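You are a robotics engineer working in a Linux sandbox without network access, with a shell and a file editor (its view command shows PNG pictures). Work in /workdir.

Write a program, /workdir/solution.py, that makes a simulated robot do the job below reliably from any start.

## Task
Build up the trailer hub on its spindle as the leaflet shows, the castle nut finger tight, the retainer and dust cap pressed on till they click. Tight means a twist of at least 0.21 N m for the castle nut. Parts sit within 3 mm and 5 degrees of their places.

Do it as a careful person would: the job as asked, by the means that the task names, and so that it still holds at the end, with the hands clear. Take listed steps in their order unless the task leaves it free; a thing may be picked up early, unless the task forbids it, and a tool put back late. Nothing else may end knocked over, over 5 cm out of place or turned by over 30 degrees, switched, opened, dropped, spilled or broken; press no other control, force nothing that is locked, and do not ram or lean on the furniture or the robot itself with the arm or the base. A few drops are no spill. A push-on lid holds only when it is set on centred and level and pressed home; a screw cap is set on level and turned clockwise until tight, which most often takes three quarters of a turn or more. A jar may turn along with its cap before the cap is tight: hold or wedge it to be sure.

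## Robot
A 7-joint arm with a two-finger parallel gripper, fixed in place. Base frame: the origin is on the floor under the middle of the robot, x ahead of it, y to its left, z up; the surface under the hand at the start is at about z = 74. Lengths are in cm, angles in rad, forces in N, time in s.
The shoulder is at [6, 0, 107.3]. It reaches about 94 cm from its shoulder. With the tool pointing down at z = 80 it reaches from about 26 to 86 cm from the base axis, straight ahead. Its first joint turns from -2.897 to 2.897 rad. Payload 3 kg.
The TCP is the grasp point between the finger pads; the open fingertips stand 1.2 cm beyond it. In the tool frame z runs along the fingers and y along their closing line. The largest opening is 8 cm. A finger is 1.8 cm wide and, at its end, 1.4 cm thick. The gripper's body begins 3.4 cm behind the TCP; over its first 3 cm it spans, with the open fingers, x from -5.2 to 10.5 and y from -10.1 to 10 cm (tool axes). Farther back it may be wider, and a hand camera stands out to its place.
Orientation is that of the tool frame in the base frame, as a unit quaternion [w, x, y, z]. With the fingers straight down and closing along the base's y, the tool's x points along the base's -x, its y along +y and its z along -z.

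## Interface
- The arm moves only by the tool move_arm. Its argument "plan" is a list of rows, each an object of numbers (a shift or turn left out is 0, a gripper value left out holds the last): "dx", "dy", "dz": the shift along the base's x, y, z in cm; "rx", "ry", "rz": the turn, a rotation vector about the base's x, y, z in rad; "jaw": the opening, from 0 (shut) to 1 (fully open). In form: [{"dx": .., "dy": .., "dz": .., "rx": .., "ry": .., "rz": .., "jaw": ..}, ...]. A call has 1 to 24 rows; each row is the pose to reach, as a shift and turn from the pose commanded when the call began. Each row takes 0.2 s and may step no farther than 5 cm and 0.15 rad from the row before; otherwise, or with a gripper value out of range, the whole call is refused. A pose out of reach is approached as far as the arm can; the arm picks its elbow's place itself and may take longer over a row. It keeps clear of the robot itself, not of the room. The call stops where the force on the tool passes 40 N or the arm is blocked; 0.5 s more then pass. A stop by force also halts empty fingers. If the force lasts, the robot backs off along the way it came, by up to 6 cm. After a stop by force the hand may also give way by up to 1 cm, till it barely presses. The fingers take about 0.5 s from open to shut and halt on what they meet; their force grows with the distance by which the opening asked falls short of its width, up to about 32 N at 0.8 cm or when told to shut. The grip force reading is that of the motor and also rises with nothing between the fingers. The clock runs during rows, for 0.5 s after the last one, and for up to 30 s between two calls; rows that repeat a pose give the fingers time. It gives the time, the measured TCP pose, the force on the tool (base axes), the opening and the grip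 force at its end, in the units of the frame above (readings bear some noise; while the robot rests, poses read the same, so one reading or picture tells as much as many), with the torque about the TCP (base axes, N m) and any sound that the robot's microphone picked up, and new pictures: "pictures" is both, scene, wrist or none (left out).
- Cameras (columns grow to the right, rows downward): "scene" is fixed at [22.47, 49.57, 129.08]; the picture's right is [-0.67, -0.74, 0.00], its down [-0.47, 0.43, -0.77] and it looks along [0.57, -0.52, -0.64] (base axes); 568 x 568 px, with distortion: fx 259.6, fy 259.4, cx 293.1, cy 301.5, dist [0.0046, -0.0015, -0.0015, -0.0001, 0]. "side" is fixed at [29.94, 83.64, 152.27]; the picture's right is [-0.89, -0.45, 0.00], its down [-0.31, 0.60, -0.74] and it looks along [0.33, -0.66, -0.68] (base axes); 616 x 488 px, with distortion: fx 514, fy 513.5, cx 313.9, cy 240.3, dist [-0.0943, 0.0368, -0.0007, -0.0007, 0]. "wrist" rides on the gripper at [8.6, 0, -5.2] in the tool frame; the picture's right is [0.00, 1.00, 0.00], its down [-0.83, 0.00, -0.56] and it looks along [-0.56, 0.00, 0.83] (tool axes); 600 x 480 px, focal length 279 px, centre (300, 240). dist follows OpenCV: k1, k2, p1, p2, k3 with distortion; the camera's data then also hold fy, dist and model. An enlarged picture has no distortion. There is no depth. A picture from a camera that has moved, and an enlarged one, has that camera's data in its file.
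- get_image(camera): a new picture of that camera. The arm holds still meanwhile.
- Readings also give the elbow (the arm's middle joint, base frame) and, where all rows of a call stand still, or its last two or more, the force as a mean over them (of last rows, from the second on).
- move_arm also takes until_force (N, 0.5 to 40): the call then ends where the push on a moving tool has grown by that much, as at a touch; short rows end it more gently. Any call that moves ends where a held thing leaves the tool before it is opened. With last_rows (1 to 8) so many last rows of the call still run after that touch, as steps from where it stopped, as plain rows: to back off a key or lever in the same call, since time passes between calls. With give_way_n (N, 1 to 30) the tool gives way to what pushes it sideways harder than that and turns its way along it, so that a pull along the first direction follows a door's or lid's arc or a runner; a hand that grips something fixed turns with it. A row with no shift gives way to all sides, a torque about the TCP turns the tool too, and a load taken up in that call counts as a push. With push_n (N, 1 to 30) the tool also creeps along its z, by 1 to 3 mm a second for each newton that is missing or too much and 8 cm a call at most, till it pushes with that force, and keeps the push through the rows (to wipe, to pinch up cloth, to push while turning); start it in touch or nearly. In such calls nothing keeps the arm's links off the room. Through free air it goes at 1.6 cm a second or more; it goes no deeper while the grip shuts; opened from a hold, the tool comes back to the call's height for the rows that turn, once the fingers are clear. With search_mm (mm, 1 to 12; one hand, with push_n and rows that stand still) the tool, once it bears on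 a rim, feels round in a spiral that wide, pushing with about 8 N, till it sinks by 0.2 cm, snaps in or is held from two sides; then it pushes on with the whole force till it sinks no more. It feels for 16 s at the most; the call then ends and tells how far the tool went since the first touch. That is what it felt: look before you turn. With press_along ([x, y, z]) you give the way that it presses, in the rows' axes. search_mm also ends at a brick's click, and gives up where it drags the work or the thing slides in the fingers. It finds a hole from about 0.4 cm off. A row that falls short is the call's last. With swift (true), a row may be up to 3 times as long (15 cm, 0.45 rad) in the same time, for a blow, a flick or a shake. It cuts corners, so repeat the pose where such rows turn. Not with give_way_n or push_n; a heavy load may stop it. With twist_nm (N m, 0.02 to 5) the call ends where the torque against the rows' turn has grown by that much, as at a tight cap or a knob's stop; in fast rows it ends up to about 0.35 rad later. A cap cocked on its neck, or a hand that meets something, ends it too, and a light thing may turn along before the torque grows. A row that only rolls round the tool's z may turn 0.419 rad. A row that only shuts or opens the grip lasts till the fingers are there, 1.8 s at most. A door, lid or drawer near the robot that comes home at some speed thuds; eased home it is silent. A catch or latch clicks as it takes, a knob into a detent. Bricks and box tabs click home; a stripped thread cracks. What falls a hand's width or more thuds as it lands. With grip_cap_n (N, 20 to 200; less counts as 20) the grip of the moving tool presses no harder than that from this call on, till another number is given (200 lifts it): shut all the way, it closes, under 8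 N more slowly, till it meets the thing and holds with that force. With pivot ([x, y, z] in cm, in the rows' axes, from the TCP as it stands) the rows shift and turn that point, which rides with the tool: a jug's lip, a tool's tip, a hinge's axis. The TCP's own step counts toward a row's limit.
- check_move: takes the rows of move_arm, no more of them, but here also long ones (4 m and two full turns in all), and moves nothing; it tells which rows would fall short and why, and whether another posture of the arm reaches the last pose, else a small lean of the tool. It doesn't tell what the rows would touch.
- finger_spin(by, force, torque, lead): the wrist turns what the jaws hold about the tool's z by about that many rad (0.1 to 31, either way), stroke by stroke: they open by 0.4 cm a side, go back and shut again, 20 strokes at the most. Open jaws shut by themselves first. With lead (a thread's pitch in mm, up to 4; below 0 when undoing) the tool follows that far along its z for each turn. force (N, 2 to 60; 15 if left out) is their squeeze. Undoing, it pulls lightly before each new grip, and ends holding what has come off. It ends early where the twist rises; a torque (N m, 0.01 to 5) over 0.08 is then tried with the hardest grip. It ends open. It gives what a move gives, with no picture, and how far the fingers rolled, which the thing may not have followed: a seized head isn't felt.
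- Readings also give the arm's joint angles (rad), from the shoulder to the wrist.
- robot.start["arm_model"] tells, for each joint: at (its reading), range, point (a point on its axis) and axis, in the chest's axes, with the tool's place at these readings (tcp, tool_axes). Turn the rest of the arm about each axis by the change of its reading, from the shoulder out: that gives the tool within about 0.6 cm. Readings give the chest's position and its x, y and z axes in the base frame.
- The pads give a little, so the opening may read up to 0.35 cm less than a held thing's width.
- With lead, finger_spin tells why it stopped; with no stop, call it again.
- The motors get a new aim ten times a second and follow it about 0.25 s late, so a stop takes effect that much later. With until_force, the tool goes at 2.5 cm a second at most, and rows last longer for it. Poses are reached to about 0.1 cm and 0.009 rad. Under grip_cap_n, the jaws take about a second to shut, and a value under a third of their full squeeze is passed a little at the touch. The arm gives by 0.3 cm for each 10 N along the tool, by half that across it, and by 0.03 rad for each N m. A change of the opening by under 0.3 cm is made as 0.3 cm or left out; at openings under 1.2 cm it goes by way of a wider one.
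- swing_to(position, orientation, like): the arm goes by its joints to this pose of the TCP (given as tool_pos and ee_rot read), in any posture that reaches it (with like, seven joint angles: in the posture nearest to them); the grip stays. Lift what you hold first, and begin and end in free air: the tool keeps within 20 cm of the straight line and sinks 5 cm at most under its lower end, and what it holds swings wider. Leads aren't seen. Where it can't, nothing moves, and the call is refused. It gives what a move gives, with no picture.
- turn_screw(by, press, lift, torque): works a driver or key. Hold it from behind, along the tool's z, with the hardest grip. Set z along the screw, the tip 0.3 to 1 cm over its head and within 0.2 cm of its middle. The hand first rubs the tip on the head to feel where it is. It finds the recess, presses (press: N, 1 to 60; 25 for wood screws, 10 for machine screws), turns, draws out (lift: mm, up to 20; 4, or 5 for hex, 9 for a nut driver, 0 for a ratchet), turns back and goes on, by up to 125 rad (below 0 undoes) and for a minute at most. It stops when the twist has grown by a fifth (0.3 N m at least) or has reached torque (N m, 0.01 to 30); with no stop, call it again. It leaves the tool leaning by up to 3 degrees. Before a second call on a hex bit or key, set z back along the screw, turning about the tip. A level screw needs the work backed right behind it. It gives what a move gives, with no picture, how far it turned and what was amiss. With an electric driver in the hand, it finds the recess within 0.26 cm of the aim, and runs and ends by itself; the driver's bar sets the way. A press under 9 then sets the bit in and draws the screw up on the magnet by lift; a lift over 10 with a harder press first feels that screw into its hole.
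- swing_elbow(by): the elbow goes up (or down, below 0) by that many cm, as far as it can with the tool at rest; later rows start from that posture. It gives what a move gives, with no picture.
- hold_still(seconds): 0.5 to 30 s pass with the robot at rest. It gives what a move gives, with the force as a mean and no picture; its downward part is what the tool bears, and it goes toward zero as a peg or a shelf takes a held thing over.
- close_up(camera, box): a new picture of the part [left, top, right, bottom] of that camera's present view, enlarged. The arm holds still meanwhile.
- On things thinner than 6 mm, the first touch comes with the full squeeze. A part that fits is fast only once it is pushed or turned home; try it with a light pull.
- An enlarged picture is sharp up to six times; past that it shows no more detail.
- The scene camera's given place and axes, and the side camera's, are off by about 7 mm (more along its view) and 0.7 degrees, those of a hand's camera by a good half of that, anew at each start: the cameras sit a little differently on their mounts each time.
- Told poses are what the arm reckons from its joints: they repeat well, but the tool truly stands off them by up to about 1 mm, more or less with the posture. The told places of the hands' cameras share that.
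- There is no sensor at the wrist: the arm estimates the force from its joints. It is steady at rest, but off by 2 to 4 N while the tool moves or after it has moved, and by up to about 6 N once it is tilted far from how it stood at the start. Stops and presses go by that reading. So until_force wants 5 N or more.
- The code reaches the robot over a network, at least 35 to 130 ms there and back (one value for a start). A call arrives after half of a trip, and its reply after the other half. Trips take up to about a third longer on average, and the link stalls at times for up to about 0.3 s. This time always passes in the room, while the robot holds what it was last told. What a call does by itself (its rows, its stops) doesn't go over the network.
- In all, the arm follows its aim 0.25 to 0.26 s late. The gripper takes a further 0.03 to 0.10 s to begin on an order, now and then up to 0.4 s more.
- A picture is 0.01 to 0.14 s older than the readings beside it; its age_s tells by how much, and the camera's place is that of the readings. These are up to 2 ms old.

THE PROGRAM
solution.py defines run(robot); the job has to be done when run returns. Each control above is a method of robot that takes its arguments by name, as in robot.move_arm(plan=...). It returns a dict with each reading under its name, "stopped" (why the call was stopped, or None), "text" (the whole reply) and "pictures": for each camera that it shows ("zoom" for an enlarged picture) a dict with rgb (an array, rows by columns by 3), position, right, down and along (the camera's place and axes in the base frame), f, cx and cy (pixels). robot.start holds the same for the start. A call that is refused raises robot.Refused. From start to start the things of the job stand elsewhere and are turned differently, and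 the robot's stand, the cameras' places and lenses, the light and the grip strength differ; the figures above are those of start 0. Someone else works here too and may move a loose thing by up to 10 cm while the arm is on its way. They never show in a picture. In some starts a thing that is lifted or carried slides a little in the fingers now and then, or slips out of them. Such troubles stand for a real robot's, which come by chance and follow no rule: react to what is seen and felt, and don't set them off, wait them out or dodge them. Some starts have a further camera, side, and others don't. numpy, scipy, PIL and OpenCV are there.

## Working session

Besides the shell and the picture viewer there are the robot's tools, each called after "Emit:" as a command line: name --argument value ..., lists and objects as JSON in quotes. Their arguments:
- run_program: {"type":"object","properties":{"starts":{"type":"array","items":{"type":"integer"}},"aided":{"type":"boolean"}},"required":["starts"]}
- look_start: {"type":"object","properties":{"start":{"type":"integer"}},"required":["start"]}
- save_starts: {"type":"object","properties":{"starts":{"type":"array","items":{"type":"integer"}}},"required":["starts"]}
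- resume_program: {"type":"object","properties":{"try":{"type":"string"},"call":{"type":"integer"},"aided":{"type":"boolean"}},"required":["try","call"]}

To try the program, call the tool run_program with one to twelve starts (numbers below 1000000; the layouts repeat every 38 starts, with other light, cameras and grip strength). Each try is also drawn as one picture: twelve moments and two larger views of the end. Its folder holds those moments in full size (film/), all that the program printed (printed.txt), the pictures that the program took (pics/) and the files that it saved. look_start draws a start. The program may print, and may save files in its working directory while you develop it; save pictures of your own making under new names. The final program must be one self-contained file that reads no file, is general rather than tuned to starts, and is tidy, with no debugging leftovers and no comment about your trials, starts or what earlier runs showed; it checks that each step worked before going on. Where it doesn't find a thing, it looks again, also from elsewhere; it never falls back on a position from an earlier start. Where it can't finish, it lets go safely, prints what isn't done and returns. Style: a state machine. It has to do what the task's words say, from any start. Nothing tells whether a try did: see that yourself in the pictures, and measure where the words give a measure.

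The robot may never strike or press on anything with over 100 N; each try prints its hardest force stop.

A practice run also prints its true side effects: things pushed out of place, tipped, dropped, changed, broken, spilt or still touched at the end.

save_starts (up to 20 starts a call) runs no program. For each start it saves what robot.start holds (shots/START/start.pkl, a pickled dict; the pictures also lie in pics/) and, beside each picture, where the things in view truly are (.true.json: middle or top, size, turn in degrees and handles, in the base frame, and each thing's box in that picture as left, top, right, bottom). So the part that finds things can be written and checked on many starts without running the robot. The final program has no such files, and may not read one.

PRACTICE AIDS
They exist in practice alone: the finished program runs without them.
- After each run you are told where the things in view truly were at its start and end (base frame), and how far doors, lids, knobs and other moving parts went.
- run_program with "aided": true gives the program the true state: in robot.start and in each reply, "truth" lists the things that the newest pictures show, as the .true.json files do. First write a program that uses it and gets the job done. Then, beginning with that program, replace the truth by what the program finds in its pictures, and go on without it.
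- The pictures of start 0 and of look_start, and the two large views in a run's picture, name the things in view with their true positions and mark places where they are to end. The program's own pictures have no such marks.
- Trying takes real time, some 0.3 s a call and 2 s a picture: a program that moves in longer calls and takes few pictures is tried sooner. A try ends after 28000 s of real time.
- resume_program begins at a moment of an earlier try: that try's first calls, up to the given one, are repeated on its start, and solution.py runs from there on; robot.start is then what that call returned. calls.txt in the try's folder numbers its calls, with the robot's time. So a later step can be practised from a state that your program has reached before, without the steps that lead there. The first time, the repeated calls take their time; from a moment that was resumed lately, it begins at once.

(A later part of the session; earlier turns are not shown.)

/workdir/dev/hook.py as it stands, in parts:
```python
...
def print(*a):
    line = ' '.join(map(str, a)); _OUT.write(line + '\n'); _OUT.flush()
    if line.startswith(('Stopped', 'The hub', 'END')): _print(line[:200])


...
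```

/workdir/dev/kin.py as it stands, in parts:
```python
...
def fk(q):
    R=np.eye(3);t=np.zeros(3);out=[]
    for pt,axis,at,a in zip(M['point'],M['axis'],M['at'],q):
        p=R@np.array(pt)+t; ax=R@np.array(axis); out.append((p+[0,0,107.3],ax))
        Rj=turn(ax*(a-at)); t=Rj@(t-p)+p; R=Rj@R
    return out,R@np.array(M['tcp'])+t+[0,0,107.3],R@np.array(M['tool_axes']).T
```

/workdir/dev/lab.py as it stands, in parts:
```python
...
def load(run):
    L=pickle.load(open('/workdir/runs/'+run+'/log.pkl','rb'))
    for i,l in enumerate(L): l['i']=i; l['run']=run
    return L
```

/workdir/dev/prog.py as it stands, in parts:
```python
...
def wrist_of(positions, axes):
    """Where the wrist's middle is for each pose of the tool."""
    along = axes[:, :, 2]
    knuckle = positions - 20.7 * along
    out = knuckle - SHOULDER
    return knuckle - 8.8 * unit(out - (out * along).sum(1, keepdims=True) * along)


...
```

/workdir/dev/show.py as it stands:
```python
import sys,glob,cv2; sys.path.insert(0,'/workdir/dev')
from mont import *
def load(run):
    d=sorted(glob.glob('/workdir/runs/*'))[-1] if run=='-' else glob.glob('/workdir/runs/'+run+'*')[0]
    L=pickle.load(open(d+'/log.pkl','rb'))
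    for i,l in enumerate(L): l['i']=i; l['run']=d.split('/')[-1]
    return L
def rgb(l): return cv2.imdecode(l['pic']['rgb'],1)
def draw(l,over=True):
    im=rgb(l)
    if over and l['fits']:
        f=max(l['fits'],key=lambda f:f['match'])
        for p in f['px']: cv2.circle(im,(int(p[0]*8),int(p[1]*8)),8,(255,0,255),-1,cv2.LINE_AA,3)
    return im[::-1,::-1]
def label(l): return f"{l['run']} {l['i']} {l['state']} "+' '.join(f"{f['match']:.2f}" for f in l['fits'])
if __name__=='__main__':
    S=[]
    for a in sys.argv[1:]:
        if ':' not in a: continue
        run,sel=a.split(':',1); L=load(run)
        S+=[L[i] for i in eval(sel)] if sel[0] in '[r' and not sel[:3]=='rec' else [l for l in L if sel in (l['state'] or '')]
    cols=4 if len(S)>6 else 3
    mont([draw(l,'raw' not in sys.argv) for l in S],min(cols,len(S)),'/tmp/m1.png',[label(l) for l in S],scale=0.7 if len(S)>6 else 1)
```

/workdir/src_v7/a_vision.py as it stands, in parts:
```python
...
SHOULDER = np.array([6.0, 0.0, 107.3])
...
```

```bash
cd /workdir; grep -n "inner bearing" runs/113_start67/dev.txt | head -3; awk '/choose grease|survey grease/{c++} c>=2' runs/113_start67/dev.txt | cut -c1-190 | head -120
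```

```text
37:[54] t=79.0 approach inner bearing p [ 49.02  25.02 109.99] op 6.88
40:[59] t=89.3 grip inner bearing p [90.19 23.99 82.35] op 6.39
42:[65] t=100.0 set_down inner bearing p [90.36 23.95 77.39] op 4.29 held [-0.86  0.    1.3 ] [ 0.71 -0.   -0.7 ]
[31] t=39.9 choose grease seal p [ 49.05  24.94 109.96] op 8.0
[31] t=39.9 approach grease seal p [ 49.05  24.94 109.96] op 8.0
    fit[20] SEAL [59.32 51.31 73.98] tilt 0.0 m 0.87 
    grasp roll 0.00 tilt -0.00 shift [0.  0.  0.9] cost 0.0 direct True
[35] t=49.9 grip grease seal p [59.35 51.17 82.52] op 6.6
    fit[21] SEAL [59.32 51.31 73.96] tilt 0.0 m 0.97 
[41] t=60.1 carry grease seal p [59.31 51.3  77.3 ] op 3.55 held [-0.   -0.    1.42] [ 0.  0. -1.]
    fit[22] SEAL [73.1  24.96 90.63] tilt 0.6 m 0.95 
[44] t=64.0 put_on grease seal p [73.02 24.98 92.12] op 3.55 held [-0.07 -0.04  1.49] [ 0.01  0.   -1.  ]
[47] t=72.2 release grease seal p [72.95 25.03 84.11] op 4.49 held [-0.07 -0.04  1.49] [ 0.01  0.   -1.  ]
[49] t=74.1 inspect grease seal p [72.95 25.03 84.12] op 6.88
    fit[23] SEAL [73.02 24.97 77.88] tilt 0.3 m 0.86 
[52] t=76.4 survey grease seal p [73.06 25.02 94.13] op 6.88
[54] t=79.0 choose grease seal p [ 49.02  25.02 109.99] op 6.88
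[54] t=79.0 approach inner bearing p [ 49.02  25.02 109.99] op 6.88
    fit[25] NARROW_END_UP [90.73 24.12 74.04] tilt 0.0 m 0.87 
    grasp roll 3.14 tilt -0.78 shift [-0.37 -0.1   0.54] cost 42.7 direct False
[59] t=89.3 grip inner bearing p [90.19 23.99 82.35] op 6.39
    fit[26] NARROW_END_UP [90.72 24.13 74.  ] tilt 0.0 m 0.88 
[65] t=100.0 set_down inner bearing p [90.36 23.95 77.39] op 4.29 held [-0.86  0.    1.3 ] [ 0.71 -0.   -0.7 ]
      67 move_arm {} p [86.07, 19.07, 92.0] F [-1.8, -0.9, -1.2] op 0.0 {'row 6: the held thing left the tool', 'heard': 'thud'}
   !! Interrupted stopped in row 6: the held thing left the tool; the commanded pose is now the measured one
[67] t=103.7 recover inner bearing p [86.07 19.07 92.  ] op 0.0 held [-0.86  0.    1.3 ] [ 0.71 -0.   -0.7 ]
[69] t=105.6 survey inner bearing p [86.03 19.04 93.01] op 6.71
    fit[28] NARROW_END_UP [85.3  23.72 74.21] tilt 0.0 m 0.70 
[73] t=112.3 choose inner bearing p [ 49.03  25.03 109.98] op 6.71
[73] t=112.3 approach inner bearing p [ 49.03  25.03 109.98] op 6.71
    fit[29] NARROW_END_UP [85.65 23.75 74.01] tilt 0.0 m 0.91 
    grasp roll 2.88 tilt -0.22 shift [0.37 0.01 0.42] cost 5.6 direct False
[78] t=122.5 grip inner bearing p [85.7  23.65 82.41] op 6.4
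    fit[30] NARROW_END_UP [85.64 23.74 73.95] tilt 0.0 m 0.96 
      82 move_arm {'until_force': 6} p [86.05, 23.75, 75.41] F [-0.9, -0.4, 0.6] op 6.4 {"row 15: touch; the commanded pose now lies on the row's line, as far
[84] t=132.7 set_down inner bearing p [85.96 23.74 77.45] op 4.28 held [-0.71  0.    1.32] [ 0.22 -0.   -0.97]
      89 move_arm {'until_force': 6} p [78.01, -0.41, 75.4] F [-0.3, -0.8, 2.6] op 4.28 {"row 15: touch; the commanded pose now lies on the row's line, as far
[92] t=149.1 survey inner bearing p [78.53 -0.41 78.34] op 6.67
    fit[32] NARROW_END_UP [78.36 -0.36 74.08] tilt 0.0 m 0.90 
[96] t=153.6 choose inner bearing p [ 49.06  25.   109.94] op 6.67
[96] t=153.6 approach inner bearing p [ 49.06  25.   109.94] op 6.67
    fit[33] NARROW_END_UP [78.43 -0.44 74.  ] tilt 0.0 m 0.92 
    grasp roll -0.00 tilt -0.00 shift [0.   0.   0.25] cost 0.0 direct True
[100] t=159.4 grip inner bearing p [78.35 -0.35 82.09] op 6.38
    fit[34] NARROW_END_UP [78.41 -0.47 73.96] tilt 0.0 m 0.94 
      104 move_arm {'until_force': 6} p [78.4, -0.48, 75.27] F [-1.3, -0.3, 1.4] op 6.38 {"row 16: touch; the commanded pose now lies on the row's line, as far
[106] t=170.2 carry inner bearing p [78.43 -0.39 77.21] op 4.28 held [-0.    0.    1.31] [ 0.   -0.01 -1.  ]
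    fit[35] NARROW_END_UP [73.05 24.95 90.8 ] tilt 0.8 m 0.92 
[109] t=173.9 put_on inner bearing p [73.03 24.96 92.12] op 4.28 held [-0.01 -0.02  1.32] [ 0. -0. -1.]
[112] t=181.8 release inner bearing p [73.03 25.03 84.11] op 4.28 held [-0.01 -0.02  1.32] [ 0. -0. -1.]
[114] t=183.5 inspect inner bearing p [73.04 25.04 84.12] op 6.67
    fit[36] NARROW_END_UP [72.96 24.96 78.84] tilt 0.8 m 0.95 
[117] t=185.8 survey inner bearing p [73.07 24.98 94.08] op 6.67
[119] t=188.5 choose inner bearing p [ 49.04  25.04 110.01] op 6.67
[119] t=188.5 approach outer bearing p [ 49.04  25.04 110.01] op 6.67
    fit[38] WIDE_END_UP [65.84 14.83 73.98] tilt 0.0 m 0.91 
    grasp roll 1.31 tilt -0.00 shift [0.   0.   1.05] cost 0.4 direct True
[123] t=196.1 grip outer bearing p [65.83 14.85 82.92] op 6.38
    fit[39] WIDE_END_UP [65.87 14.84 73.95] tilt 0.0 m 0.90 
[129] t=206.5 set_down outer bearing p [65.8  14.9  77.69] op 4.28 held [0.04 0.   1.76] [ 0. -0. -1.]
      131 move_arm {} p [75.51, -0.48, 92.1] F [-0.6, -1.0, 1.0] op 0.0 {'row 12: the held thing left the tool', 'heard': 'thud'}
   !! Interrupted stopped in row 12: the held thing left the tool; the commanded pose is now the measured one
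[131] t=211.2 recover outer bearing p [75.51 -0.48 92.1 ] op 0.0 held [0.04 0.   1.76] [ 0. -0. -1.]
[133] t=213.1 survey outer bearing p [75.52 -0.45 93.13] op 6.69
    fit[41] WIDE_END_UP [75.31 -0.03 74.09] tilt 0.0 m 0.85 
[137] t=217.1 choose outer bearing p [ 48.95  24.97 110.05] op 6.69
[137] t=217.1 approach castle nut p [ 48.95  24.97 110.05] op 6.69
    fit[42] NUT [77.29 13.48 73.96] tilt 0.0 m 0.92 
    grasp roll 1.43 tilt -0.00 shift [0.   0.   0.91] cost 0.4 direct True
[141] t=224.2 grip castle nut p [77.31 13.44 82.71] op 4.89
    fit[43] NUT [77.32 13.49 73.91] tilt 0.0 m 0.93 
[147] t=235.2 set_down castle nut p [77.29 13.48 77.68] op 2.81 held [-0.04 -0.    1.8 ] [ 0.  0. -1.]
      149 move_arm {} p [74.83, 4.13, 92.15] F [0.6, -0.2, 1.5] op 0.0 {'row 5: the held thing left the tool', 'heard': 'thud'}
   !! Interrupted stopped in row 5: the held thing left the tool; the commanded pose is now the measured one
[149] t=238.4 recover castle nut p [74.83  4.13 92.15] op 0.0 held [-0.04 -0.    1.8 ] [ 0.  0. -1.]
[151] t=240.3 survey castle nut p [74.81  4.1  93.05] op 5.17
    fit[45] NUT [75.63  6.66 73.97] tilt 0.0 m 0.91 
[154] t=243.1 choose castle nut p [ 49.01  24.98 110.01] op 5.17
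[154] t=243.1 approach nut retainer p [ 49.01  24.98 110.01] op 5.17
    fit[46] RETAINER [85.03 31.05 73.96] tilt 0.0 m 0.95 
    grasp roll 0.79 tilt 0.42 shift [-0.32 -0.73  0.83] cost 12.0 direct False
[158] t=251.0 grip nut retainer p [84.6  30.34 82.37] op 5.17
    fit[47] RETAINER [85.02 31.04 73.91] tilt 0.0 m 0.81 
      162 move_arm {'until_force': 6} p [84.74, 30.31, 75.5] F [-0.2, -0.8, -0.7] op 5.17 {"row 15: touch; the commanded pose now lies on the row's line, as far
[164] t=261.0 set_down nut retainer p [84.69 30.29 77.48] op 3.17 held [-0.06 -0.    1.77] [-0.41  0.   -0.91]
      168 move_arm {'until_force': 6} p [57.87, 49.76, 75.5] F [-1.2, -1.0, 0.1] op 3.17 {"row 15: touch; the commanded pose now lies on the row's line, as far
[171] t=273.6 survey nut retainer p [56.98 48.93 78.23] op 5.58
    fit[49] RETAINER [58.46 50.21 74.08] tilt 0.0 m 0.83 
[176] t=279.2 choose nut retainer p [ 49.01  24.97 110.  ] op 5.58
[176] t=279.2 approach wheel hub p [ 49.01  24.97 110.  ] op 5.58
    fit[50] HUB [58.59 29.41 73.98] tilt 0.0 m 0.89 
    grasp roll -0.31 tilt -0.00 shift [0.  0.  2.3] cost 0.1 direct True
[180] t=285.9 grip wheel hub p [58.64 29.41 87.29] op 7.68
    fit[51] HUB [58.6  29.41 73.98] tilt 0.0 m 0.96 
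[186] t=297.5 carry wheel hub p [58.6  29.41 82.28] op 5.7 held [0.03 0.   6.32] [-0. -0. -1.]
    fit[52] HUB [73.07 25.   90.11] tilt 0.2 m 0.94 
[189] t=300.8 put_on wheel hub p [73.03 24.99 96.4 ] op 5.7 held [-0.02 -0.02  6.29] [-0. -0. -1.]
      193 move_arm {'until_force': 6} p [73.03, 25.01, 84.65] F [0.3, 0.4, -5.1] op 5.7 {"row 2: touch; the commanded pose now lies on the row's line, as far 
[193] t=313.8 release wheel hub p [73.03 25.01 84.65] op 5.7 held [-0.02 -0.02  6.29] [-0. -0. -1.]
[195] t=315.7 inspect wheel hub p [73.04 25.01 84.66] op 8.0
    fit[53] HUB [73.02 24.97 78.32] tilt 0.4 m 0.88 
[198] t=318.0 survey wheel hub p [73.03 24.96 94.04] op 8.0
[200] t=321.6 choose wheel hub p [ 49.01  25.03 110.01] op 8.0
[200] t=321.6 approach outer bearing p [ 49.01  25.03 110.01] op 8.0
    fit[55] WIDE_END_UP [75.41 -0.15 73.98] tilt 0.0 m 0.90 
    grasp roll 0.79 tilt -0.00 shift [0.   0.   1.05] cost 0.3 direct True
[204] t=327.7 grip outer bearing p [75.3  -0.06 82.85] op 6.4
    fit[56] WIDE_END_UP [75.4  -0.13 73.93] tilt 0.0 m 0.91 
[210] t=338.5 carry outer bearing p [75.33 -0.14 77.69] op 4.24 held [-0.03  0.    1.81] [-0. -0. -1.]
    fit[57] WIDE_END_UP [73.13 24.93 90.3 ] tilt 0.5 m 0.93 
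[213] t=342.2 put_on outer bearing p [73.07 24.94 92.11] op 4.24 held [-0.04 -0.04  1.81] [ 0. -0. -1.]
[215] t=347.2 release outer bearing p [72.97 25.01 87.64] op 4.24 held [-0.04 -0.04  1.81] [ 0. -0. -1.]
[217] t=349.1 inspect outer bearing p [72.97 25.01 87.65] op 6.75
    fit[58] WIDE_END_UP [73.03 25.01 84.22] tilt 0.2 m 0.96 
[220] t=351.2 survey outer bearing p [73.03 25.04 94.15] op 6.75
[222] t=353.8 choose outer bearing p [ 49.04  24.96 109.98] op 6.75
[222] t=353.8 approach spindle washer p [ 49.04  24.96 109.98] op 6.75
    fit[60] WASHER [57.01  1.26 75.58] tilt 0.0 m 0.87 
    grasp roll -0.58 tilt -0.00 shift [0.  0.  0.8] cost 0.2 direct True
[226] t=360.4 grip spindle washer p [56.99  1.27 83.58] op 5.85
    fit[61] WASHER [56.98  1.28 75.55] tilt 0.0 m 0.97 
[232] t=371.1 carry spindle washer p [57.02  1.27 78.47] op 3.67 held [ 0.02 -0.    0.94] [-0.  0. -1.]
    fit[62] WASHER [73.06 24.92 91.09] tilt 0.2 m 0.95 
```

Emit:
run_program --starts '[29]'

```text
start 29: the program ran to its end; ended at 378 s after 189 calls; force stops 0; side effects: none; picture: runs/114_start29/film.png
truly, at the start (base frame, cm): grease seal middle [59.3, 51.4, 74.4], turned -107.0 degrees; taper bearing middle [90.7, 24.1, 74.7], turned 152.0 degrees; wheel hub middle [58.6, 29.4, 78.0], turned 12.0 degrees; taper bearing middle [65.8, 14.9, 74.8], turned 128.0 degrees; spindle washer middle [57.0, 1.3, 75.7], turned 59.0 degrees; castle nut middle [77.2, 13.5, 74.9], turned -178.0 degrees; nut retainer middle [85.0, 31.2, 74.5], turned -113.0 degrees; dust cap middle [73.0, 40.9, 75.6], turned 15.0 degrees
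truly, at the end (base frame, cm): grease seal middle [73.0, 25.0, 78.2], turned -128.0 degrees; taper bearing middle [90.7, 24.1, 74.7], turned 152.0 degrees; wheel hub middle [55.5, 49.7, 78.0], turned 45.0 degrees; taper bearing middle [65.8, 14.9, 74.8], turned 128.0 degrees; spindle washer middle [57.0, 1.3, 75.7], turned 59.0 degrees; castle nut middle [77.2, 13.5, 74.9], turned -178.0 degrees; nut retainer middle [85.0, 31.2, 74.5], turned -113.0 degrees; dust cap middle [73.0, 40.9, 75.6], turned 15.0 degrees; washer rest middle [57.0, 1.3, 74.8], turned -31.0 degrees
Stopped: the inner bearing couldn't be fitted. Not fitted: inner bearing, wheel hub, outer bearing, spindle washer, castle nut, nut retainer, dust cap.
END t 377.8 calls 189 pictures 49 cpu 46
```

```bash
cd /workdir; grep leaflet runs/114_start29/dev.txt runs/113_start67/dev.txt; awk '/approach inner/{c++} c>=1' runs/114_start29/dev.txt | cut -c1-170 | grep -v "choose\|survey\|recover" | head -90
```

```text
runs/114_start29/dev.txt:[21] t=49.5 find_leaflet grease seal p [73.03 25.03 88.09] op 8.0
runs/114_start29/dev.txt:    leaflet [23.2  6.4  0. ] 0.025 0.93
runs/113_start67/dev.txt:[16] t=30.3 find_leaflet grease seal p [73.02 25.01 88.08] op 8.0
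runs/113_start67/dev.txt:    leaflet [22.8  6.4  0. ] 0.025 0.92
[59] t=100.5 approach inner bearing p [ 49.01  25.02 109.96] op 6.88
    fit[29] NARROW_END_UP [90.72 24.19 74.07] tilt 0.0 m 0.85 
    grasp roll 3.14 tilt -0.78 shift [-0.37 -0.1   0.54] cost 42.8 direct False
[64] t=111.3 grip inner bearing p [90.19 24.03 82.32] op 6.4
      65 move_arm {'until_force': 6} p [89.64, 24.03, 82.6] F [0.1, -0.7, 1.1] op 6.4 {'row 5: the arm was blocked (forearm on something outside)'}
      66 move_arm {'until_force': 12} p [89.26, 23.97, 82.42] F [-0.8, -1.6, 1.6] op 6.4 {'row 6: the arm was blocked (forearm on something outside)'}
   !! Interrupted the hand met something
[71] t=126.7 approach inner bearing p [ 48.98  25.1  110.06] op 6.68
    fit[31] NARROW_END_UP [90.69 24.18 74.05] tilt 0.0 m 0.89 
    grasp roll 2.88 tilt -0.78 shift [-0.38 -0.01  0.54] cost 48.4 direct False
[76] t=137.1 grip inner bearing p [90.36 24.34 82.98] op 6.4
      77 move_arm {'until_force': 6} p [89.61, 24.53, 83.74] F [-1.5, -2.8, 0.8] op 6.4 {'row 2: the arm was blocked (forearm on something outside)'}
      78 move_arm {'until_force': 12} p [89.71, 24.46, 82.02] F [-2.0, -2.8, 4.4] op 6.4 {'row 5: the arm was blocked'}
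   !! Interrupted the hand met something
[83] t=151.3 approach inner bearing p [ 49.07  25.04 110.05] op 6.68
    fit[33] NARROW_END_UP [90.71 24.19 74.04] tilt 0.0 m 0.81 
    grasp roll 3.14 tilt -0.78 shift [-0.37 -0.1   0.54] cost 53.6 direct False
[88] t=162.4 grip inner bearing p [90.32 24.09 82.32] op 6.4
      89 move_arm {'until_force': 6} p [89.72, 24.04, 82.69] F [-1.1, -1.6, 1.4] op 6.4 {'row 5: the arm was blocked (forearm on something outside)'}
      90 move_arm {'until_force': 12} p [89.32, 23.95, 82.44] F [-1.5, -2.3, 0.8] op 6.4 {'row 6: the arm was blocked (forearm on something outside)'}
   !! Interrupted the hand met something
[95] t=178.8 approach wheel hub p [ 49.01  25.08 109.99] op 6.68
    fit[35] HUB [58.55 29.44 73.99] tilt 0.0 m 0.88 
    grasp roll -0.31 tilt -0.00 shift [0.  0.  2.3] cost 0.1 direct True
[99] t=183.8 grip wheel hub p [58.62 29.35 87.26] op 7.68
    fit[36] HUB [58.52 29.4  73.98] tilt 0.0 m 0.96 
[105] t=195.9 set_down wheel hub p [58.48 29.41 82.26] op 5.7 held [-0.06 -0.01  6.3 ] [ 0.01  0.   -1.  ]
      109 move_arm {'until_force': 6} p [55.47, 49.67, 80.31] F [-1.5, -1.2, -6.8] op 5.7 {"row 14: touch; the commanded pose now lies on the row's line, as far
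    fit[38] HUB [55.59 49.66 74.03] tilt 0.0 m 0.89 
[116] t=213.2 approach inner bearing p [ 48.99  25.09 110.01] op 8.0
      120 move_arm {} p [89.23, 24.3, 83.52] F [-0.4, -3.1, 0.6] op 6.4 {'row 5: the arm was blocked (forearm on something outside)'}
   !! Interrupted stopped in row 5: the arm was blocked (forearm on something outside); the commanded pose is now the measured one
    grasp roll 2.61 tilt -0.90 shift [-0.52  0.13  0.5 ] cost 53.0 direct False
[125] t=237.0 approach inner bearing p [ 49.04  25.07 110.02] op 6.7
      129 move_arm {} p [90.19, 24.33, 83.16] F [-1.2, -2.9, 0.3] op 6.4 {'row 5: the arm was blocked'}
   !! Interrupted stopped in row 5: the arm was blocked; the commanded pose is now the measured one
    grasp roll 2.61 tilt -0.90 shift [-0.52  0.13  0.5 ] cost 59.0 direct False
[134] t=256.9 approach inner bearing p [ 49.01  25.11 110.01] op 6.7
    fit[41] NARROW_END_UP [90.74 24.17 74.08] tilt 0.0 m 0.86 
    grasp roll 3.14 tilt -0.78 shift [-0.37 -0.1   0.54] cost 61.1 direct False
[139] t=267.9 grip inner bearing p [90.3  24.09 82.33] op 6.4
      140 move_arm {'until_force': 6} p [90.3, 24.13, 81.72] F [-1.0, -2.2, 1.3] op 6.4 {'row 3: the arm was blocked'}
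      141 move_arm {'until_force': 12} p [89.66, 24.03, 82.7] F [-0.4, -1.8, 1.0] op 6.4 {'row 3: the arm was blocked (forearm on something outside)'}
   !! Interrupted the hand met something
[146] t=282.4 approach inner bearing p [ 49.03  24.98 110.04] op 6.7
      150 move_arm {} p [89.22, 24.14, 83.61] F [0.3, -3.0, 0.3] op 6.4 {'row 5: the arm was blocked (forearm on something outside)'}
   !! Interrupted stopped in row 5: the arm was blocked (forearm on something outside); the commanded pose is now the measured one
    grasp roll 2.61 tilt -0.90 shift [-0.52  0.13  0.5 ] cost 65.6 direct False
[155] t=303.9 approach inner bearing p [ 49.05  25.08 110.03] op 6.7
    fit[44] NARROW_END_UP [90.72 24.19 74.07] tilt 0.0 m 0.85 
    grasp roll 3.14 tilt -0.78 shift [-0.37 -0.1   0.54] cost 68.1 direct False
[160] t=314.5 grip inner bearing p [90.38 24.1  82.38] op 6.4
      161 move_arm {'until_force': 6} p [90.39, 24.09, 81.75] F [-0.5, -1.4, 0.7] op 6.4 {'row 3: the arm was blocked (forearm on something outside)'}
      162 move_arm {'until_force': 12} p [90.47, 24.17, 81.95] F [-1.3, -3.7, 1.0] op 6.4 {'row 3: the arm was blocked (forearm on something outside)'}
   !! Interrupted the hand met something
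[167] t=329.6 approach inner bearing p [ 48.98  25.1  110.03] op 6.7
      171 move_arm {} p [89.22, 24.32, 83.69] F [-0.4, -1.9, -0.6] op 6.4 {'row 5: the arm was blocked (forearm on something outside)'}
   !! Interrupted stopped in row 5: the arm was blocked (forearm on something outside); the commanded pose is now the measured one
    grasp roll 2.61 tilt -0.90 shift [-0.52  0.13  0.5 ] cost 72.1 direct False
[176] t=350.7 approach inner bearing p [ 49.05  25.03 109.99] op 6.7
    fit[47] NARROW_END_UP [90.71 24.17 74.06] tilt 0.0 m 0.86 
    grasp roll -3.14 tilt -0.78 shift [-0.37 -0.1   0.54] cost 74.4 direct False
[181] t=361.2 grip inner bearing p [90.35 24.06 82.35] op 6.4
      182 move_arm {'until_force': 6} p [89.75, 23.97, 82.62] F [-0.8, -2.3, 0.1] op 6.4 {'row 5: the arm was blocked (forearm on something outside)'}
      183 move_arm {'until_force': 12} p [89.31, 23.93, 82.35] F [-0.1, -2.5, -0.9] op 6.4 {'row 6: the arm was blocked (forearm on something outside)'}
   !! Interrupted the hand met something
[188] t=376.3 approach inner bearing p [ 49.05  25.04 110.03] op 6.7
   !! GiveUp the inner bearing couldn't be fitted
    grasp roll 2.89 tilt -0.78 shift [-0.37 -0.1   0.54] cost 74.4 direct False
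Stopped: the inner bearing couldn't be fitted. Not fitted: inner bearing, wheel hub, outer bearing, spindle washer, castle nut, nut retainer, dust cap.
END t 377.8 calls 189 pictures 49 cpu 46
```

```bash
cd /workdir; cat dev/kin.py; cat > /tmp/j.py <<'E'
import sys; sys.path.insert(0,'/workdir/dev')
from lab import *
for run,idx in (('113_start67',(24,25,26)),('114_start29',(28,29,31,33))):
    L=load(run)
    for i in idx: print(run,i,L[i]['state'],L[i]['p'],L[i]['joints'])
E
python /tmp/j.py; ls runs/114_start29/film runs/113_start67/film; python - <<'E'
import pickle,glob
d=pickle.load(open(sorted(glob.glob('/workdir/shots/*/start.pkl'))[0],'rb')); print(d['arm_model'])
E
```

```text
import sys; sys.path.insert(0,'/workdir/dev')
from lab import *
import pickle
M=pickle.load(open('/workdir/shots/20/start.pkl','rb'))['arm_model']
def fk(q):
    R=np.eye(3);t=np.zeros(3);out=[]
    for pt,axis,at,a in zip(M['point'],M['axis'],M['at'],q):
        p=R@np.array(pt)+t; ax=R@np.array(axis); out.append((p+[0,0,107.3],ax))
        Rj=turn(ax*(a-at)); t=Rj@(t-p)+p; R=Rj@R
    return out,R@np.array(M['tcp'])+t+[0,0,107.3],R@np.array(M['tool_axes']).T
113_start67 24 survey grease seal [49.02, 25.02, 109.99] {'time': 79.0, 'joint angles': [0.236, -0.18, 0.276, 2.19, 0.056, 1.121, 0.482], 'elbow': [7.6, 2.71, 139.79], "joints allow a turn about the tool's z of": [1.571, -4.189]}
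113_start67 25 approach inner bearing [90.19, 23.99, 82.35] {'time': 89.3, 'joint angles': [0.063, 1.274, 0.291, 0.997, -0.792, 0.154, -2.639], 'elbow': [38.31, 4.39, 109.01], "joints allow a turn about the tool's z of": [5.76, -1.047]}
113_start67 26 grip inner bearing [90.44, 24.01, 76.87] {'time': 92.6, 'joint angles': [0.087, 1.459, 0.309, 0.801, -0.766, 0.161, -2.704], 'elbow': [37.89, 5.29, 103.0], "joints allow a turn about the tool's z of": [5.76, -1.047]}
114_start29 28 survey grease seal [49.01, 25.02, 109.96] {'time': 100.5, 'joint angles': [1.546, -0.302, -0.942, 2.182, -0.267, 1.154, 0.737], 'elbow': [12.6, -4.91, 138.89], "joints allow a turn about the tool's z of": [1.396, -4.887]}
114_start29 29 approach inner bearing [90.19, 24.03, 82.32] {'time': 111.3, 'joint angles': [0.335, 1.232, -0.061, 1.059, 0.239, 0.07, -3.309], 'elbow': [36.89, 10.21, 110.0], "joints allow a turn about the tool's z of": [5.76, -1.047]}
114_start29 31 approach inner bearing [90.36, 24.34, 82.98] {'time': 137.1, 'joint angles': [0.478, 1.257, -0.34, 1.033, -0.054, 0.143, -2.618], 'elbow': [36.1, 12.5, 109.7], "joints allow a turn about the tool's z of": [5.236, -1.396]}
114_start29 33 approach inner bearing [90.32, 24.09, 82.32] {'time': 162.4, 'joint angles': [0.346, 1.239, -0.077, 1.047, 0.265, 0.08, -3.325], 'elbow': [36.8, 10.39, 109.8], "joints allow a turn about the tool's z of": [5.76, -1.047]}
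runs/113_start67/film:
00_0s.png
01_27s.png
02_53s.png
03_76s.png
04_105s.png
05_133s.png
06_177s.png
07_218s.png
08_274s.png
09_345s.png
10_481s.png
11_637s.png

runs/114_start29/film:
00_0s.png
01_25s.png
02_54s.png
03_71s.png
04_93s.png
05_124s.png
06_151s.png
07_188s.png
08_222s.png
09_263s.png
10_326s.png
11_378s.png
{'at': [0.32044, -0.63076, 0.00698, 2.61154, 0.00454, 1.16012, 0.32393], 'range': [[-2.86234, 2.86234], [-1.72788, 1.72788], [-2.86234, 2.86234], [0.10472, 3.03687], [-2.86234, 2.86234], [-0.57596, 3.12414], [-3.64774, 2.07694]], 'point': [[6.0, 0.0, 0.0], [6.0, 0.0, 0.0], [-11.69, -5.87, 25.52], [-5.38, -3.72, 30.39], [31.11, 8.59, 22.65], [31.11, 8.59, 22.65], [39.46, 11.39, 11.95]], 'axis': [[0.0, 0.0, 1.0], [-0.315, 0.9491, 0.0], [-0.5597, -0.1858, 0.8076], [-0.3203, 0.9473, -0.0041], [0.8693, 0.2922, -0.3986], [-0.3186, 0.9479, 0.0001], [0.0007, 0.0003, -1.0]], 'slides': [False, False, False, False, False, False, False], 'tcp': [39.46, 11.4, 1.95], 'tool_axes': [[-1.0, -0.0002, -0.0007], [-0.0002, 1.0, 0.0003], [0.0007, 0.0003, -1.0]]}
```

```bash
cd /workdir; sed -n 1,110p src/a_vision.py; cat > /tmp/k.py <<'E'
import sys; sys.path.insert(0,'/workdir/dev')
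from kin import *
def info(q):
    o,p,R=fk(q); W=o[5][0]; a6=o[5][1]; a5=o[4][1]
    Wm=wrist_of(p[None],R[None])[0]
    K=p-20.7*R[:,2]
    psi=np.arctan2(np.cross(K-Wm,K-W)@R[:,2],(K-Wm)@(K-W))
    print('q',np.array(q),'tcp',p,'W',W,'model',Wm,'psi %.2f'%psi,'stretch %.2f'%np.linalg.norm(W-SHOULDER),'a6',a6,'a5',a5)
for q in ([0.063, 1.274, 0.291, 0.997, -0.792, 0.154, -2.639],[0.087, 1.459, 0.309, 0.801, -0.766, 0.161, -2.704],[0.335, 1.232, -0.061, 1.059, 0.239, 0.07, -3.309],[0.478, 1.257, -0.34, 1.033, -0.054, 0.143, -2.618]): info(q)
E
python /tmp/k.py
```

```text
"""Builds up the trailer hub on its spindle in the leaflet's order.

The hand camera is calibrated on the spindle. Each part is then found on the bench, gripped,
measured in the fingers, fitted, and measured once more in its place. Lengths are in cm.
"""
from contextlib import suppress
from dataclasses import dataclass, field
from itertools import islice, product

import cv2
import numpy as np
from scipy.ndimage import binary_opening
from scipy.optimize import least_squares
from scipy.spatial.transform import Rotation

BENCH = 74.0
SHOULDER = np.array([6.0, 0.0, 107.3])
ALONG, ACROSS, UP = np.eye(3)
DOWN = np.diag([-1.0, 1.0, -1.0])        # the tool's axes with the fingers straight down
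FAINT_MATCH, GOOD_MATCH, SURE_MATCH = 0.35, 0.6, 0.75    # shares of a shape's edges that a picture confirms


def turn(vector):
    return Rotation.from_rotvec(vector).as_matrix()


def unit(vector):
    return vector / np.maximum(np.linalg.norm(vector, axis=-1, keepdims=True), 1e-9)


def heading(angle):
    return np.array([np.cos(angle), np.sin(angle), 0.0])


def at_height(point, z):
    return np.r_[point[:2], z]


def lean_of(axis):
    """The rotation vector that tips the vertical onto this axis."""
    side = np.cross(UP, axis)
    return unit(side) * np.arctan2(np.linalg.norm(side), axis[2])


def level_distance(a, b):
    return np.linalg.norm((a - b)[..., :2], axis=-1)


def wrap(angle, period=2 * np.pi):
    return (angle + period / 2) % period - period / 2


def ramp(x, low, high):
    return np.clip((x - low) / (high - low), 0, 1)


def span(reach, step):
    count = int(np.ceil(reach / step))
    return np.arange(-count, count + 1) * step


def lattice(*lines):
    """All sums of one vector out of each (direction, reach, step) line."""
    points = np.zeros((1, 3))
    for direction, reach, step in lines:
        points = (points[:, None] + span(reach, step)[:, None] * direction).reshape(-1, 3)
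    return points


def level_grid(reach, step):
    return lattice((ALONG, reach, step), (ACROSS, reach, step))


# ---------------------------------------------------------------- shapes

def ring(radius, z, x=0.0, y=0.0, count=64):
    """Points and tangents along a level circle."""
    a = (np.arange(count) + 0.5) * 2 * np.pi / count
    return (np.c_[x + radius * np.cos(a), y + radius * np.sin(a), np.full(count, z)],
            np.c_[-np.sin(a), np.cos(a), np.zeros(count)])


def line(start, end, count):
    start, end = np.array(start, float), np.array(end, float)
    share = (np.arange(count)[:, None] + 0.5) / count
    return start + share * (end - start), np.tile(unit(end - start), (count, 1))


def outline(corners, z, count):
    return [line([*a, z], [*b, z], count) for a, b in zip(corners, np.roll(corners, -1, 0))]


def lathe(*profile):
    """The inside test of a solid of revolution with this (radius, z) profile."""
    cell = 0.025
    grid = np.zeros((600, 300), np.uint8)
    cv2.fillPoly(grid, [np.round(np.array(profile) / cell).astype(np.int32) + [0, 4]], 1)
    grid = cv2.erode(grid, np.ones((5, 5), np.uint8)) > 0

    def inside(p):
        row = np.clip(p[..., 2] / cell + 4.5, 0, 599).astype(int)
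        return grid[row, np.minimum(np.hypot(p[..., 0], p[..., 1]) / cell + 0.5, 299).astype(int)]
    return inside


class Shape:
    """The edges that show from above and from below, and the solid that hides some of them."""

    def __init__(self, edges, profile, inside=None, under_edges=None, period=0.0, tilts=(), bulk=None):
        self.above = [np.vstack(column) for column in zip(*edges)]
q [ 0.06  1.27  0.29  1.   -0.79  0.15 -2.64] tcp [90.15 24.12 82.29] W [72.08 14.53 91.65] model [70.18 18.39 90.9 ] psi -0.50 stretch 69.45 a6 [-0.57  0.75 -0.34] a5 [ 0.74  0.29 -0.61]
q [ 0.09  1.46  0.31  0.8  -0.77  0.16 -2.7 ] tcp [90.39 24.09 76.8 ] W [71.99 14.94 85.97] model [70.4  18.38 85.41] psi -0.44 stretch 70.95 a6 [-0.54  0.79 -0.29] a5 [ 0.75  0.28 -0.6 ]
q [ 0.34  1.23 -0.06  1.06  0.24  0.07 -3.31] tcp [90.22 24.1  82.4 ] W [69.87 19.8  90.95] model [70.19 18.36 90.86] psi 0.17 stretch 68.84 a6 [-0.16  0.98  0.12] a5 [ 0.73  0.2  -0.66]
q [ 0.48  1.26 -0.34  1.03 -0.05  0.14 -2.62] tcp [90.47 24.3  82.88] W [70.52 19.52 92.12] model [70.41 19.8  92.02] psi -0.04 stretch 69.10 a6 [-0.37  0.86 -0.36] a5 [ 0.79  0.08 -0.61]
```

```bash
cd /workdir; cat dev/t_plan.py; cat dev/t_rand.py; ls shots; cat dev/resume.py; python - <<'E'
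import pickle
L=pickle.load(open('/workdir/dev/layouts.pkl','rb')); print(type(L),len(L)); 
k=list(L)[0] if isinstance(L,dict) else 0
print(k,L[k])
E
grep -n "class Pose" -A48 src/a_vision.py
```

```text
from lab import *
import types as _t
m=_t.ModuleType('a_vision'); m.Pose=Pose; sys.modules['a_vision']=m
LAY=pickle.load(open('/workdir/dev/layouts.pkl','rb'))
names=['seal','inner','hub','outer','washer','nut','retainer','cap']
EDGE={0:23.5,1:22,2:22,3:23,4:18,5:22.5,6:20,7:20,8:19,9:22.5,10:17.5,11:23,12:20.5,13:21.5,14:23,15:20,16:24,17:21,18:21.5,19:22}
class Chart:
    def __init__(c):
        side=span(55.0,CELL); c.grid=np.stack(np.broadcast_arrays(55+side[:,None],15+side,BENCH),-1); c.seen=np.abs(c.grid[...,1]-15)<45
    def share(c,*a): return np.ones(c.grid.shape[:2])
def play(s,S,edge,P):
    j=Job.__new__(Job); j.spindle=S; j.leaflet=Pose(S.place(edge*ALONG),S.axes); j.places=P; j.todo=list(PARTS); j.tries=dict.fromkeys(PARTS,0); j.failed=[]
    o=[]; worst=0
    while j.todo and len(o)<14:
        j.choose(); p=j.part; j.tries[p]+=1; g=j.grasp_of(p); n=names[PARTS.index(p)]
        if not g: o.append(n+' NONE'); worst=99; break
        h=g.tool_pose(p,P[p]); room=j.surroundings((p,)).room(h.foot[None],h.axes[None],p.opening)[0]; place=P.pop(p); worst=max(worst,-room)
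        txt=f"{n}(t{np.arcsin(-g.axes[2,0]):.2f} r{room:.1f})"
        if p is j.todo[0] and g.direct:
            j.todo.remove(p)
            if room<1: o.append(txt)
            continue
        held=Pose(h.local(place.foot),h.axes.T@place.axes); sur=j.surroundings(fitted=[WHEEL_HUB])
        if j.wanted in P: sur.columns.append((*P[j.wanted].foot[:2],11.0,BENCH-5))
        d=plan_set_down(p,held,h,Chart(),sur); P[p]=Pose(at_height(d.place(held.foot),BENCH),turn(Pose(0,d.axes@held.axes).yaw*UP)); o.append(txt+'>'+('' if p is j.wanted else '*'))
    return o,worst
if __name__=='__main__':
  for s,l in LAY.items():
    S=l['spindle']; S.foot[2]=74; t0=time.time()
    try: P={p:Pose(np.array(l['parts'][n][0]),turn((l['parts'][n][1]+(np.pi/2 if n=='washer' else 0))*UP)) for p,n in zip(PARTS,names)}
    except KeyError: continue
    print(s,' '.join(play(s,S,EDGE[s],P)[0]),round(time.time()-t0,1))
import os; os.environ['OMP_NUM_THREADS']='1'; os.environ['OPENBLAS_NUM_THREADS']='1'
import sys; sys.path.insert(0,'/workdir/dev')
from lab import *
from multiprocessing import Pool
names=['seal','inner','hub','outer','washer','nut','retainer','cap']
SPS=[(68,25,0),(63,20,0),(68,30,0),(58.7,44.6,.785),(63,0,0),(63,10,0),(63,30,0),(73,30,0),(68,20,0),(63,35,0),(63,-10,0),(65.8,37.5,.785),(51.6,51.6,.785),(63,25,0)]
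REG=[(-24,22,-16,40),(-24,22,-8,42),(-20,18,-8,33),(-23,12,-24,-3),(-21,10,-35,-15),(-24,24,-40,24),(-26,24,-40,6),(-26,26,-38,15)]
class Chart:
    def __init__(c,S):
        side=span(55.0,CELL); m=S.place(-8*ALONG); c.grid=np.stack(np.broadcast_arrays(m[0]+side[:,None],m[1]+side,BENCH),-1); loc=S.local(c.grid); c.seen=(np.abs(loc[...,1])<42)&(loc[...,0]>-28)
    def share(c,*a): return np.ones(c.grid.shape[:2])
def layout(seed):
    g=np.random.default_rng(seed); x,y,a=SPS[g.integers(len(SPS))]; S=Pose(np.array([x,y,74.]),turn(a*UP))
    Lf=Pose(S.place(np.array([g.uniform(16.5,23.5),g.uniform(-10,10),0])),turn((a+g.uniform(-.16,.16))*UP)); P={}; R={}
    for k in (2,4,0,1,3,5,6,7):
        p=PARTS[k]; r=5.0 if k==4 else p.shape.radius
        while True:
            loc=np.array([g.uniform(*REG[k][:2]),g.uniform(*REG[k][2:]),0]); f=S.place(loc); q=Lf.local(f)
            if np.hypot(max(abs(loc[0])-5,0),max(abs(loc[1])-7,0))<r+0.5: continue
            if np.hypot(max(-q[0],0),max(abs(q[1])-21.5,0))<r+2.0: continue
            if not 31<level_distance(f,SHOULDER)<88: continue
            if any(level_distance(f,P[o].foot)<r+R[o]+2 for o in P): continue
            break
        P[p]=Pose(f+UP*(1.6 if k==4 else 0),turn(g.uniform(0,6.28)*UP)); R[p]=r
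    return S,Lf,P
def play(seed):
    S,Lf,P=layout(seed)
    j=Job.__new__(Job); j.spindle=S; j.leaflet=Lf; j.places=P; j.todo=list(PARTS); j.tries=dict.fromkeys(PARTS,0); j.failed=[]
    o=[]; worst=9
    while j.todo:
        if len(o)>20: o.append('LOOP'); worst=-98; break
        j.choose(); p=j.part; j.tries[p]+=1; g=j.grasp_of(p); n=names[PARTS.index(p)]
        where=f"@{level_distance(P[p].foot,SHOULDER):.0f} leaf{Lf.local(P[p].foot)[:2].round(0)} sp{S.local(P[p].foot)[:2].round(0)}"
        if g.cost>=NO_WAY: o.append(n+' NONE '+where); worst=-99; break
        h=g.tool_pose(p,P[p]); room=j.surroundings((p,)).room(h.foot[None],h.axes[None],p.opening)[0]; place=P.pop(p); worst=min(worst,room)
        txt=f"{n}(t{np.arcsin(-g.axes[2,0]):.2f} r{room:.1f}{where if room<0 else ''})"
        if p is j.todo[0] and g.direct:
            j.todo.remove(p)
            if room<0.5: o.append(txt)
            continue
        held=Pose(h.local(place.foot),h.axes.T@place.axes); sur=j.surroundings(fitted=[WHEEL_HUB])
        if j.wanted in P: sur.columns.append((*P[j.wanted].foot[:2],11.0,BENCH-5))
        d=plan_set_down(p,held,h,Chart(S),sur)
        if not d: o.append('NOROOM'); worst=-97; break
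        P[p]=Pose(at_height(d.place(held.foot),BENCH),turn(Pose(0,d.axes@held.axes).yaw*UP)); o.append(txt+'>'+('' if p is j.wanted else '*'))
    return seed,worst,o
if __name__=='__main__':
    with Pool(int(sys.argv[3]) if len(sys.argv)>3 else 4) as pool: Rr=pool.map(play,range(int(sys.argv[1]),int(sys.argv[2])),1)
    for s,w,o in sorted(Rr,key=lambda r:r[1]):
        if w<-0.3: print(s,round(w,1),' '.join(o))
    print(len(Rr),np.histogram([r[1] for r in Rr],[-100,-3,-1,-0.3,0.3,0.7,10])[0])
0
1
10
11
12
13
14
15
16
17
18
19
2
20
21
22
23
24
25
26
27
3
4
5
6
7
8
9
"""resume.py RUN CALL STATE [extra overrides]: dev build that restores the job's knowledge as at that call."""
import sys,pickle,subprocess,numpy as np
run,call,state=sys.argv[1],int(sys.argv[2]),sys.argv[3]
L=pickle.load(open(f'/workdir/runs/{run}/log.pkl','rb'))
off=sum(1 for _ in open(f'/workdir/runs/{run}/calls.txt'))-max(x['n'] for x in L); off=int(__import__('os').environ.get('OFF',0))
e=next((e for e in L if e['n']>=call-off),L[-1])
A=lambda x:'np.array(%r)'%np.asarray(x).tolist()
H=[f for x in L if x['n']<=e['n'] and (x['state'] or '').startswith('inspect wheel') for f in x['fits']]
HUBSEEN="pass"
src=f'''
def _restore(self):
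    self.eye.mount[:]={A(e['mount'])}
    self.spindle=Pose({A(e['spindle'][0])},{A(e['spindle'][1])})
    self.leaflet=Pose({A(e['leaflet'][0])},{A(e['leaflet'][1])})
    self.todo=[PARTS[k] for k in {e['todo']}]; self.wanted=self.todo[0]; self.part=PARTS[{e['part']}]
    self.places={{{', '.join(f'PARTS[{k}]:Pose({A(f)},{A(a)},0.8)' for k,(f,a) in e['places'].items())}}}
    self.posture=np.array({next(x for x in L if (x['state'] or '').startswith('survey'))['joints']['joint angles']})
    {HUBSEEN}
    _LAST['job']=self
    return self.{state}
Job.find_spindle=_restore
'''
open('/tmp/o_resume.py','w').write(src)
subprocess.run(['python','/workdir/dev/build.py','/tmp/o_resume.py',*sys.argv[4:]])
208:class Pose:
209-    """Where a shape stands: the middle of its foot, its axes, and how well the picture agreed."""
210-    foot: np.ndarray
211-    axes: np.ndarray = field(default_factory=lambda: np.eye(3))
212-    match: float = 0.0
213-
214-    @property
215-    def axis(self):
216-        return self.axes[:, 2]
217-
218-    @property
219-    def tilt(self):
220-        return np.arccos(np.clip(self.axis[2], -1, 1))
221-
222-    @property
223-    def lying(self):
224-        return np.sin(self.tilt) > 0.8
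225-
226-    @property
227-    def yaw(self):
228-        return np.arctan2(self.axes[1, 0], self.axes[0, 0])
229-
230-    def place(self, points):
231-        return self.foot + points @ self.axes.T
232-
233-    def local(self, points):
234-        return (points - self.foot) @ np.linalg.inv(self.axes).T
235-
236-    def middle(self, shape):
237-        return self.foot + self.axis * shape.height / 2
238-
239-    def moved(self, shape, move):
240-        """Shifted by move[:3], and turned by move[3:] about the shape's middle."""
241-        return pose_about(shape, self.middle(shape) + move[:3], turn(move[3:]) @ self.axes)
242-
243-    def overturned(self, shape):
244-        return Pose(self.place(shape.height * UP), self.axes @ DOWN, self.match)
245-
246-
247-def pose_about(shape, middle, axes):
248-    return Pose(middle - axes[:, 2] * shape.height / 2, axes)
249-
250-
251-def poses_at_tilt(shape, middle, tilt):
252-    """The shape tilted that far in all directions, and turned about its own axis where that shows."""
253-    level, lying = np.sin(tilt) < 0.01, np.sin(tilt) > 0.8
254-    count = 1 if level else 12 if np.sin(tilt) < 0.4 else int(25 * shape.radius * np.sin(tilt))
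255-    directions = np.linspace(0, 2 * np.pi, count, endpoint=False)
256-    spin_step = min(0.12, 0.35 / shape.radius) if level else 0.4Traceback (most recent call last):
  File "<stdin>", line 2, in <module>
ModuleNotFoundError: No module named 'a_vision'
```

Emit:
save_starts --starts '[28,29,30,31,32,33,34,35,36,37]'

```text
shots/28: start.pkl, pics/000_scene.true.json, pics/000_wrist.true.json, pics/000_side.true.json
shots/29: start.pkl, pics/000_scene.true.json, pics/000_wrist.true.json, pics/000_side.true.json
shots/30: start.pkl, pics/000_scene.true.json, pics/000_wrist.true.json, pics/000_side.true.json
shots/31: start.pkl, pics/000_scene.true.json, pics/000_wrist.true.json, pics/000_side.true.json
shots/32: start.pkl, pics/000_scene.true.json, pics/000_wrist.true.json, pics/000_side.true.json
shots/33: start.pkl, pics/000_scene.true.json, pics/000_wrist.true.json, pics/000_side.true.json
shots/34: start.pkl, pics/000_scene.true.json, pics/000_wrist.true.json, pics/000_side.true.json
shots/35: start.pkl, pics/000_scene.true.json, pics/000_wrist.true.json, pics/000_side.true.json
shots/36: start.pkl, pics/000_scene.true.json, pics/000_wrist.true.json, pics/000_side.true.json
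shots/37: start.pkl, pics/000_scene.true.json, pics/000_wrist.true.json, pics/000_side.true.json
```

```bash
cd /workdir; cat > dev/mklay.py <<'E'
import sys,json,glob,os,re; sys.path.insert(0,'/workdir/dev')
from lab import *
out={}
for d in sorted(glob.glob('/workdir/runs/*_start*/log.pkl'),key=lambda p:-int(p.split('/')[-2].split('_')[0])):
    run=d.split('/')[-2]; k=int(run.split('start')[1])%38
    if k in out or int(run.split('_')[0])<95: continue
    try: L=load(run)
    except Exception: continue
    e=next((e for e in L if len(e.get('places',{}))==8 and len(e['todo'])==8 and isinstance(e['leaflet'],tuple)),None)
    if e: out[k]=dict(spindle=e['spindle'],leaflet=e['leaflet'],places=e['places'],run=run)
print(sorted(out))
pickle.dump(out,open('/workdir/dev/lay38.pkl','wb'))
E
python dev/mklay.py; python - <<'E'
import json,glob
for s in (28,30):
  seen={}
  for f in glob.glob(f'/workdir/shots/{s}/pics/*.true.json'):
    j=json.load(open(f)); j=j if isinstance(j,list) else j.get('things',j)
    for t in j: seen[(t['name'],tuple(t.get('centre',[])))]=t
  for k,t in seen.items(): print(s,{a:b for a,b in t.items() if a not in('box',)})
E
```

```text
[0, 1, 2, 3, 4, 10, 11, 12, 13, 14, 15, 16, 17, 20, 21, 22, 23, 24, 25, 26, 27, 29]
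28 {'name': 'grease seal', 'centre': [62.3, 51.8, 74.4], 'size': [4.6, 4.6, 0.9], 'yaw': 28.0, 'tilt': 0, 'foot_top_z': [74.0, 74.9]}
28 {'name': 'taper bearing', 'centre': [52.9, 24.3, 74.7], 'size': [4.4, 4.4, 1.5], 'yaw': 60.0, 'tilt': 0, 'foot_top_z': [74.0, 75.5]}
28 {'name': 'wheel hub', 'centre': [67.2, 38.2, 78.0], 'size': [12.4, 12.4, 8.0], 'yaw': 49.0, 'tilt': 0, 'foot_top_z': [74.0, 82.0]}
28 {'name': 'taper bearing', 'centre': [51.5, 14.3, 74.8], 'size': [4.4, 4.4, 1.5], 'yaw': 103.0, 'tilt': 180, 'foot_top_z': [74.0, 75.5]}
28 {'name': 'spindle washer', 'centre': [51.8, 0.1, 75.7], 'size': [3.8, 3.8, 0.3], 'yaw': 126.0, 'tilt': 0, 'foot_top_z': [75.6, 75.9]}
28 {'name': 'castle nut', 'centre': [69.1, 10.2, 74.9], 'size': [2.9, 3.3, 1.8], 'yaw': 159.0, 'tilt': 0, 'foot_top_z': [74.0, 75.8]}
28 {'name': 'nut retainer', 'centre': [75.1, 13.2, 74.5], 'size': [3.3, 3.3, 1.0], 'yaw': -163.0, 'tilt': 0, 'foot_top_z': [74.0, 75.0]}
28 {'name': 'dust cap', 'centre': [77.6, -5.0, 75.6], 'size': [5.2, 5.2, 3.3], 'yaw': 35.0, 'tilt': 0, 'foot_top_z': [74.0, 77.3]}
30 {'name': 'grease seal', 'centre': [51.5, 28.8, 74.4], 'size': [4.6, 4.6, 0.9], 'yaw': 27.0, 'tilt': 0, 'foot_top_z': [74.0, 74.9]}
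30 {'name': 'taper bearing', 'centre': [65.3, 48.5, 74.7], 'size': [4.4, 4.4, 1.5], 'yaw': -43.0, 'tilt': 0, 'foot_top_z': [74.0, 75.5]}
30 {'name': 'wheel hub', 'centre': [46.1, 57.2, 78.0], 'size': [12.4, 12.4, 8.0], 'yaw': -114.0, 'tilt': 0, 'foot_top_z': [74.0, 82.0]}
30 {'name': 'taper bearing', 'centre': [74.7, 17.4, 74.8], 'size': [4.4, 4.4, 1.5], 'yaw': 72.0, 'tilt': 180, 'foot_top_z': [74.0, 75.5]}
30 {'name': 'spindle washer', 'centre': [74.7, 8.8, 75.7], 'size': [3.8, 3.8, 0.3], 'yaw': 83.0, 'tilt': 0, 'foot_top_z': [75.6, 75.9]}
30 {'name': 'castle nut', 'centre': [60.1, 38.6, 74.9], 'size': [2.9, 3.3, 1.8], 'yaw': -126.0, 'tilt': 0, 'foot_top_z': [74.0, 75.8]}
30 {'name': 'nut retainer', 'centre': [63.4, 10.3, 74.5], 'size': [3.3, 3.3, 1.0], 'yaw': 173.0, 'tilt': 0, 'foot_top_z': [74.0, 75.0]}
30 {'name': 'dust cap', 'centre': [82.9, 31.5, 75.6], 'size': [5.2, 5.2, 3.3], 'yaw': -156.0, 'tilt': 0, 'foot_top_z': [74.0, 77.3]}
```

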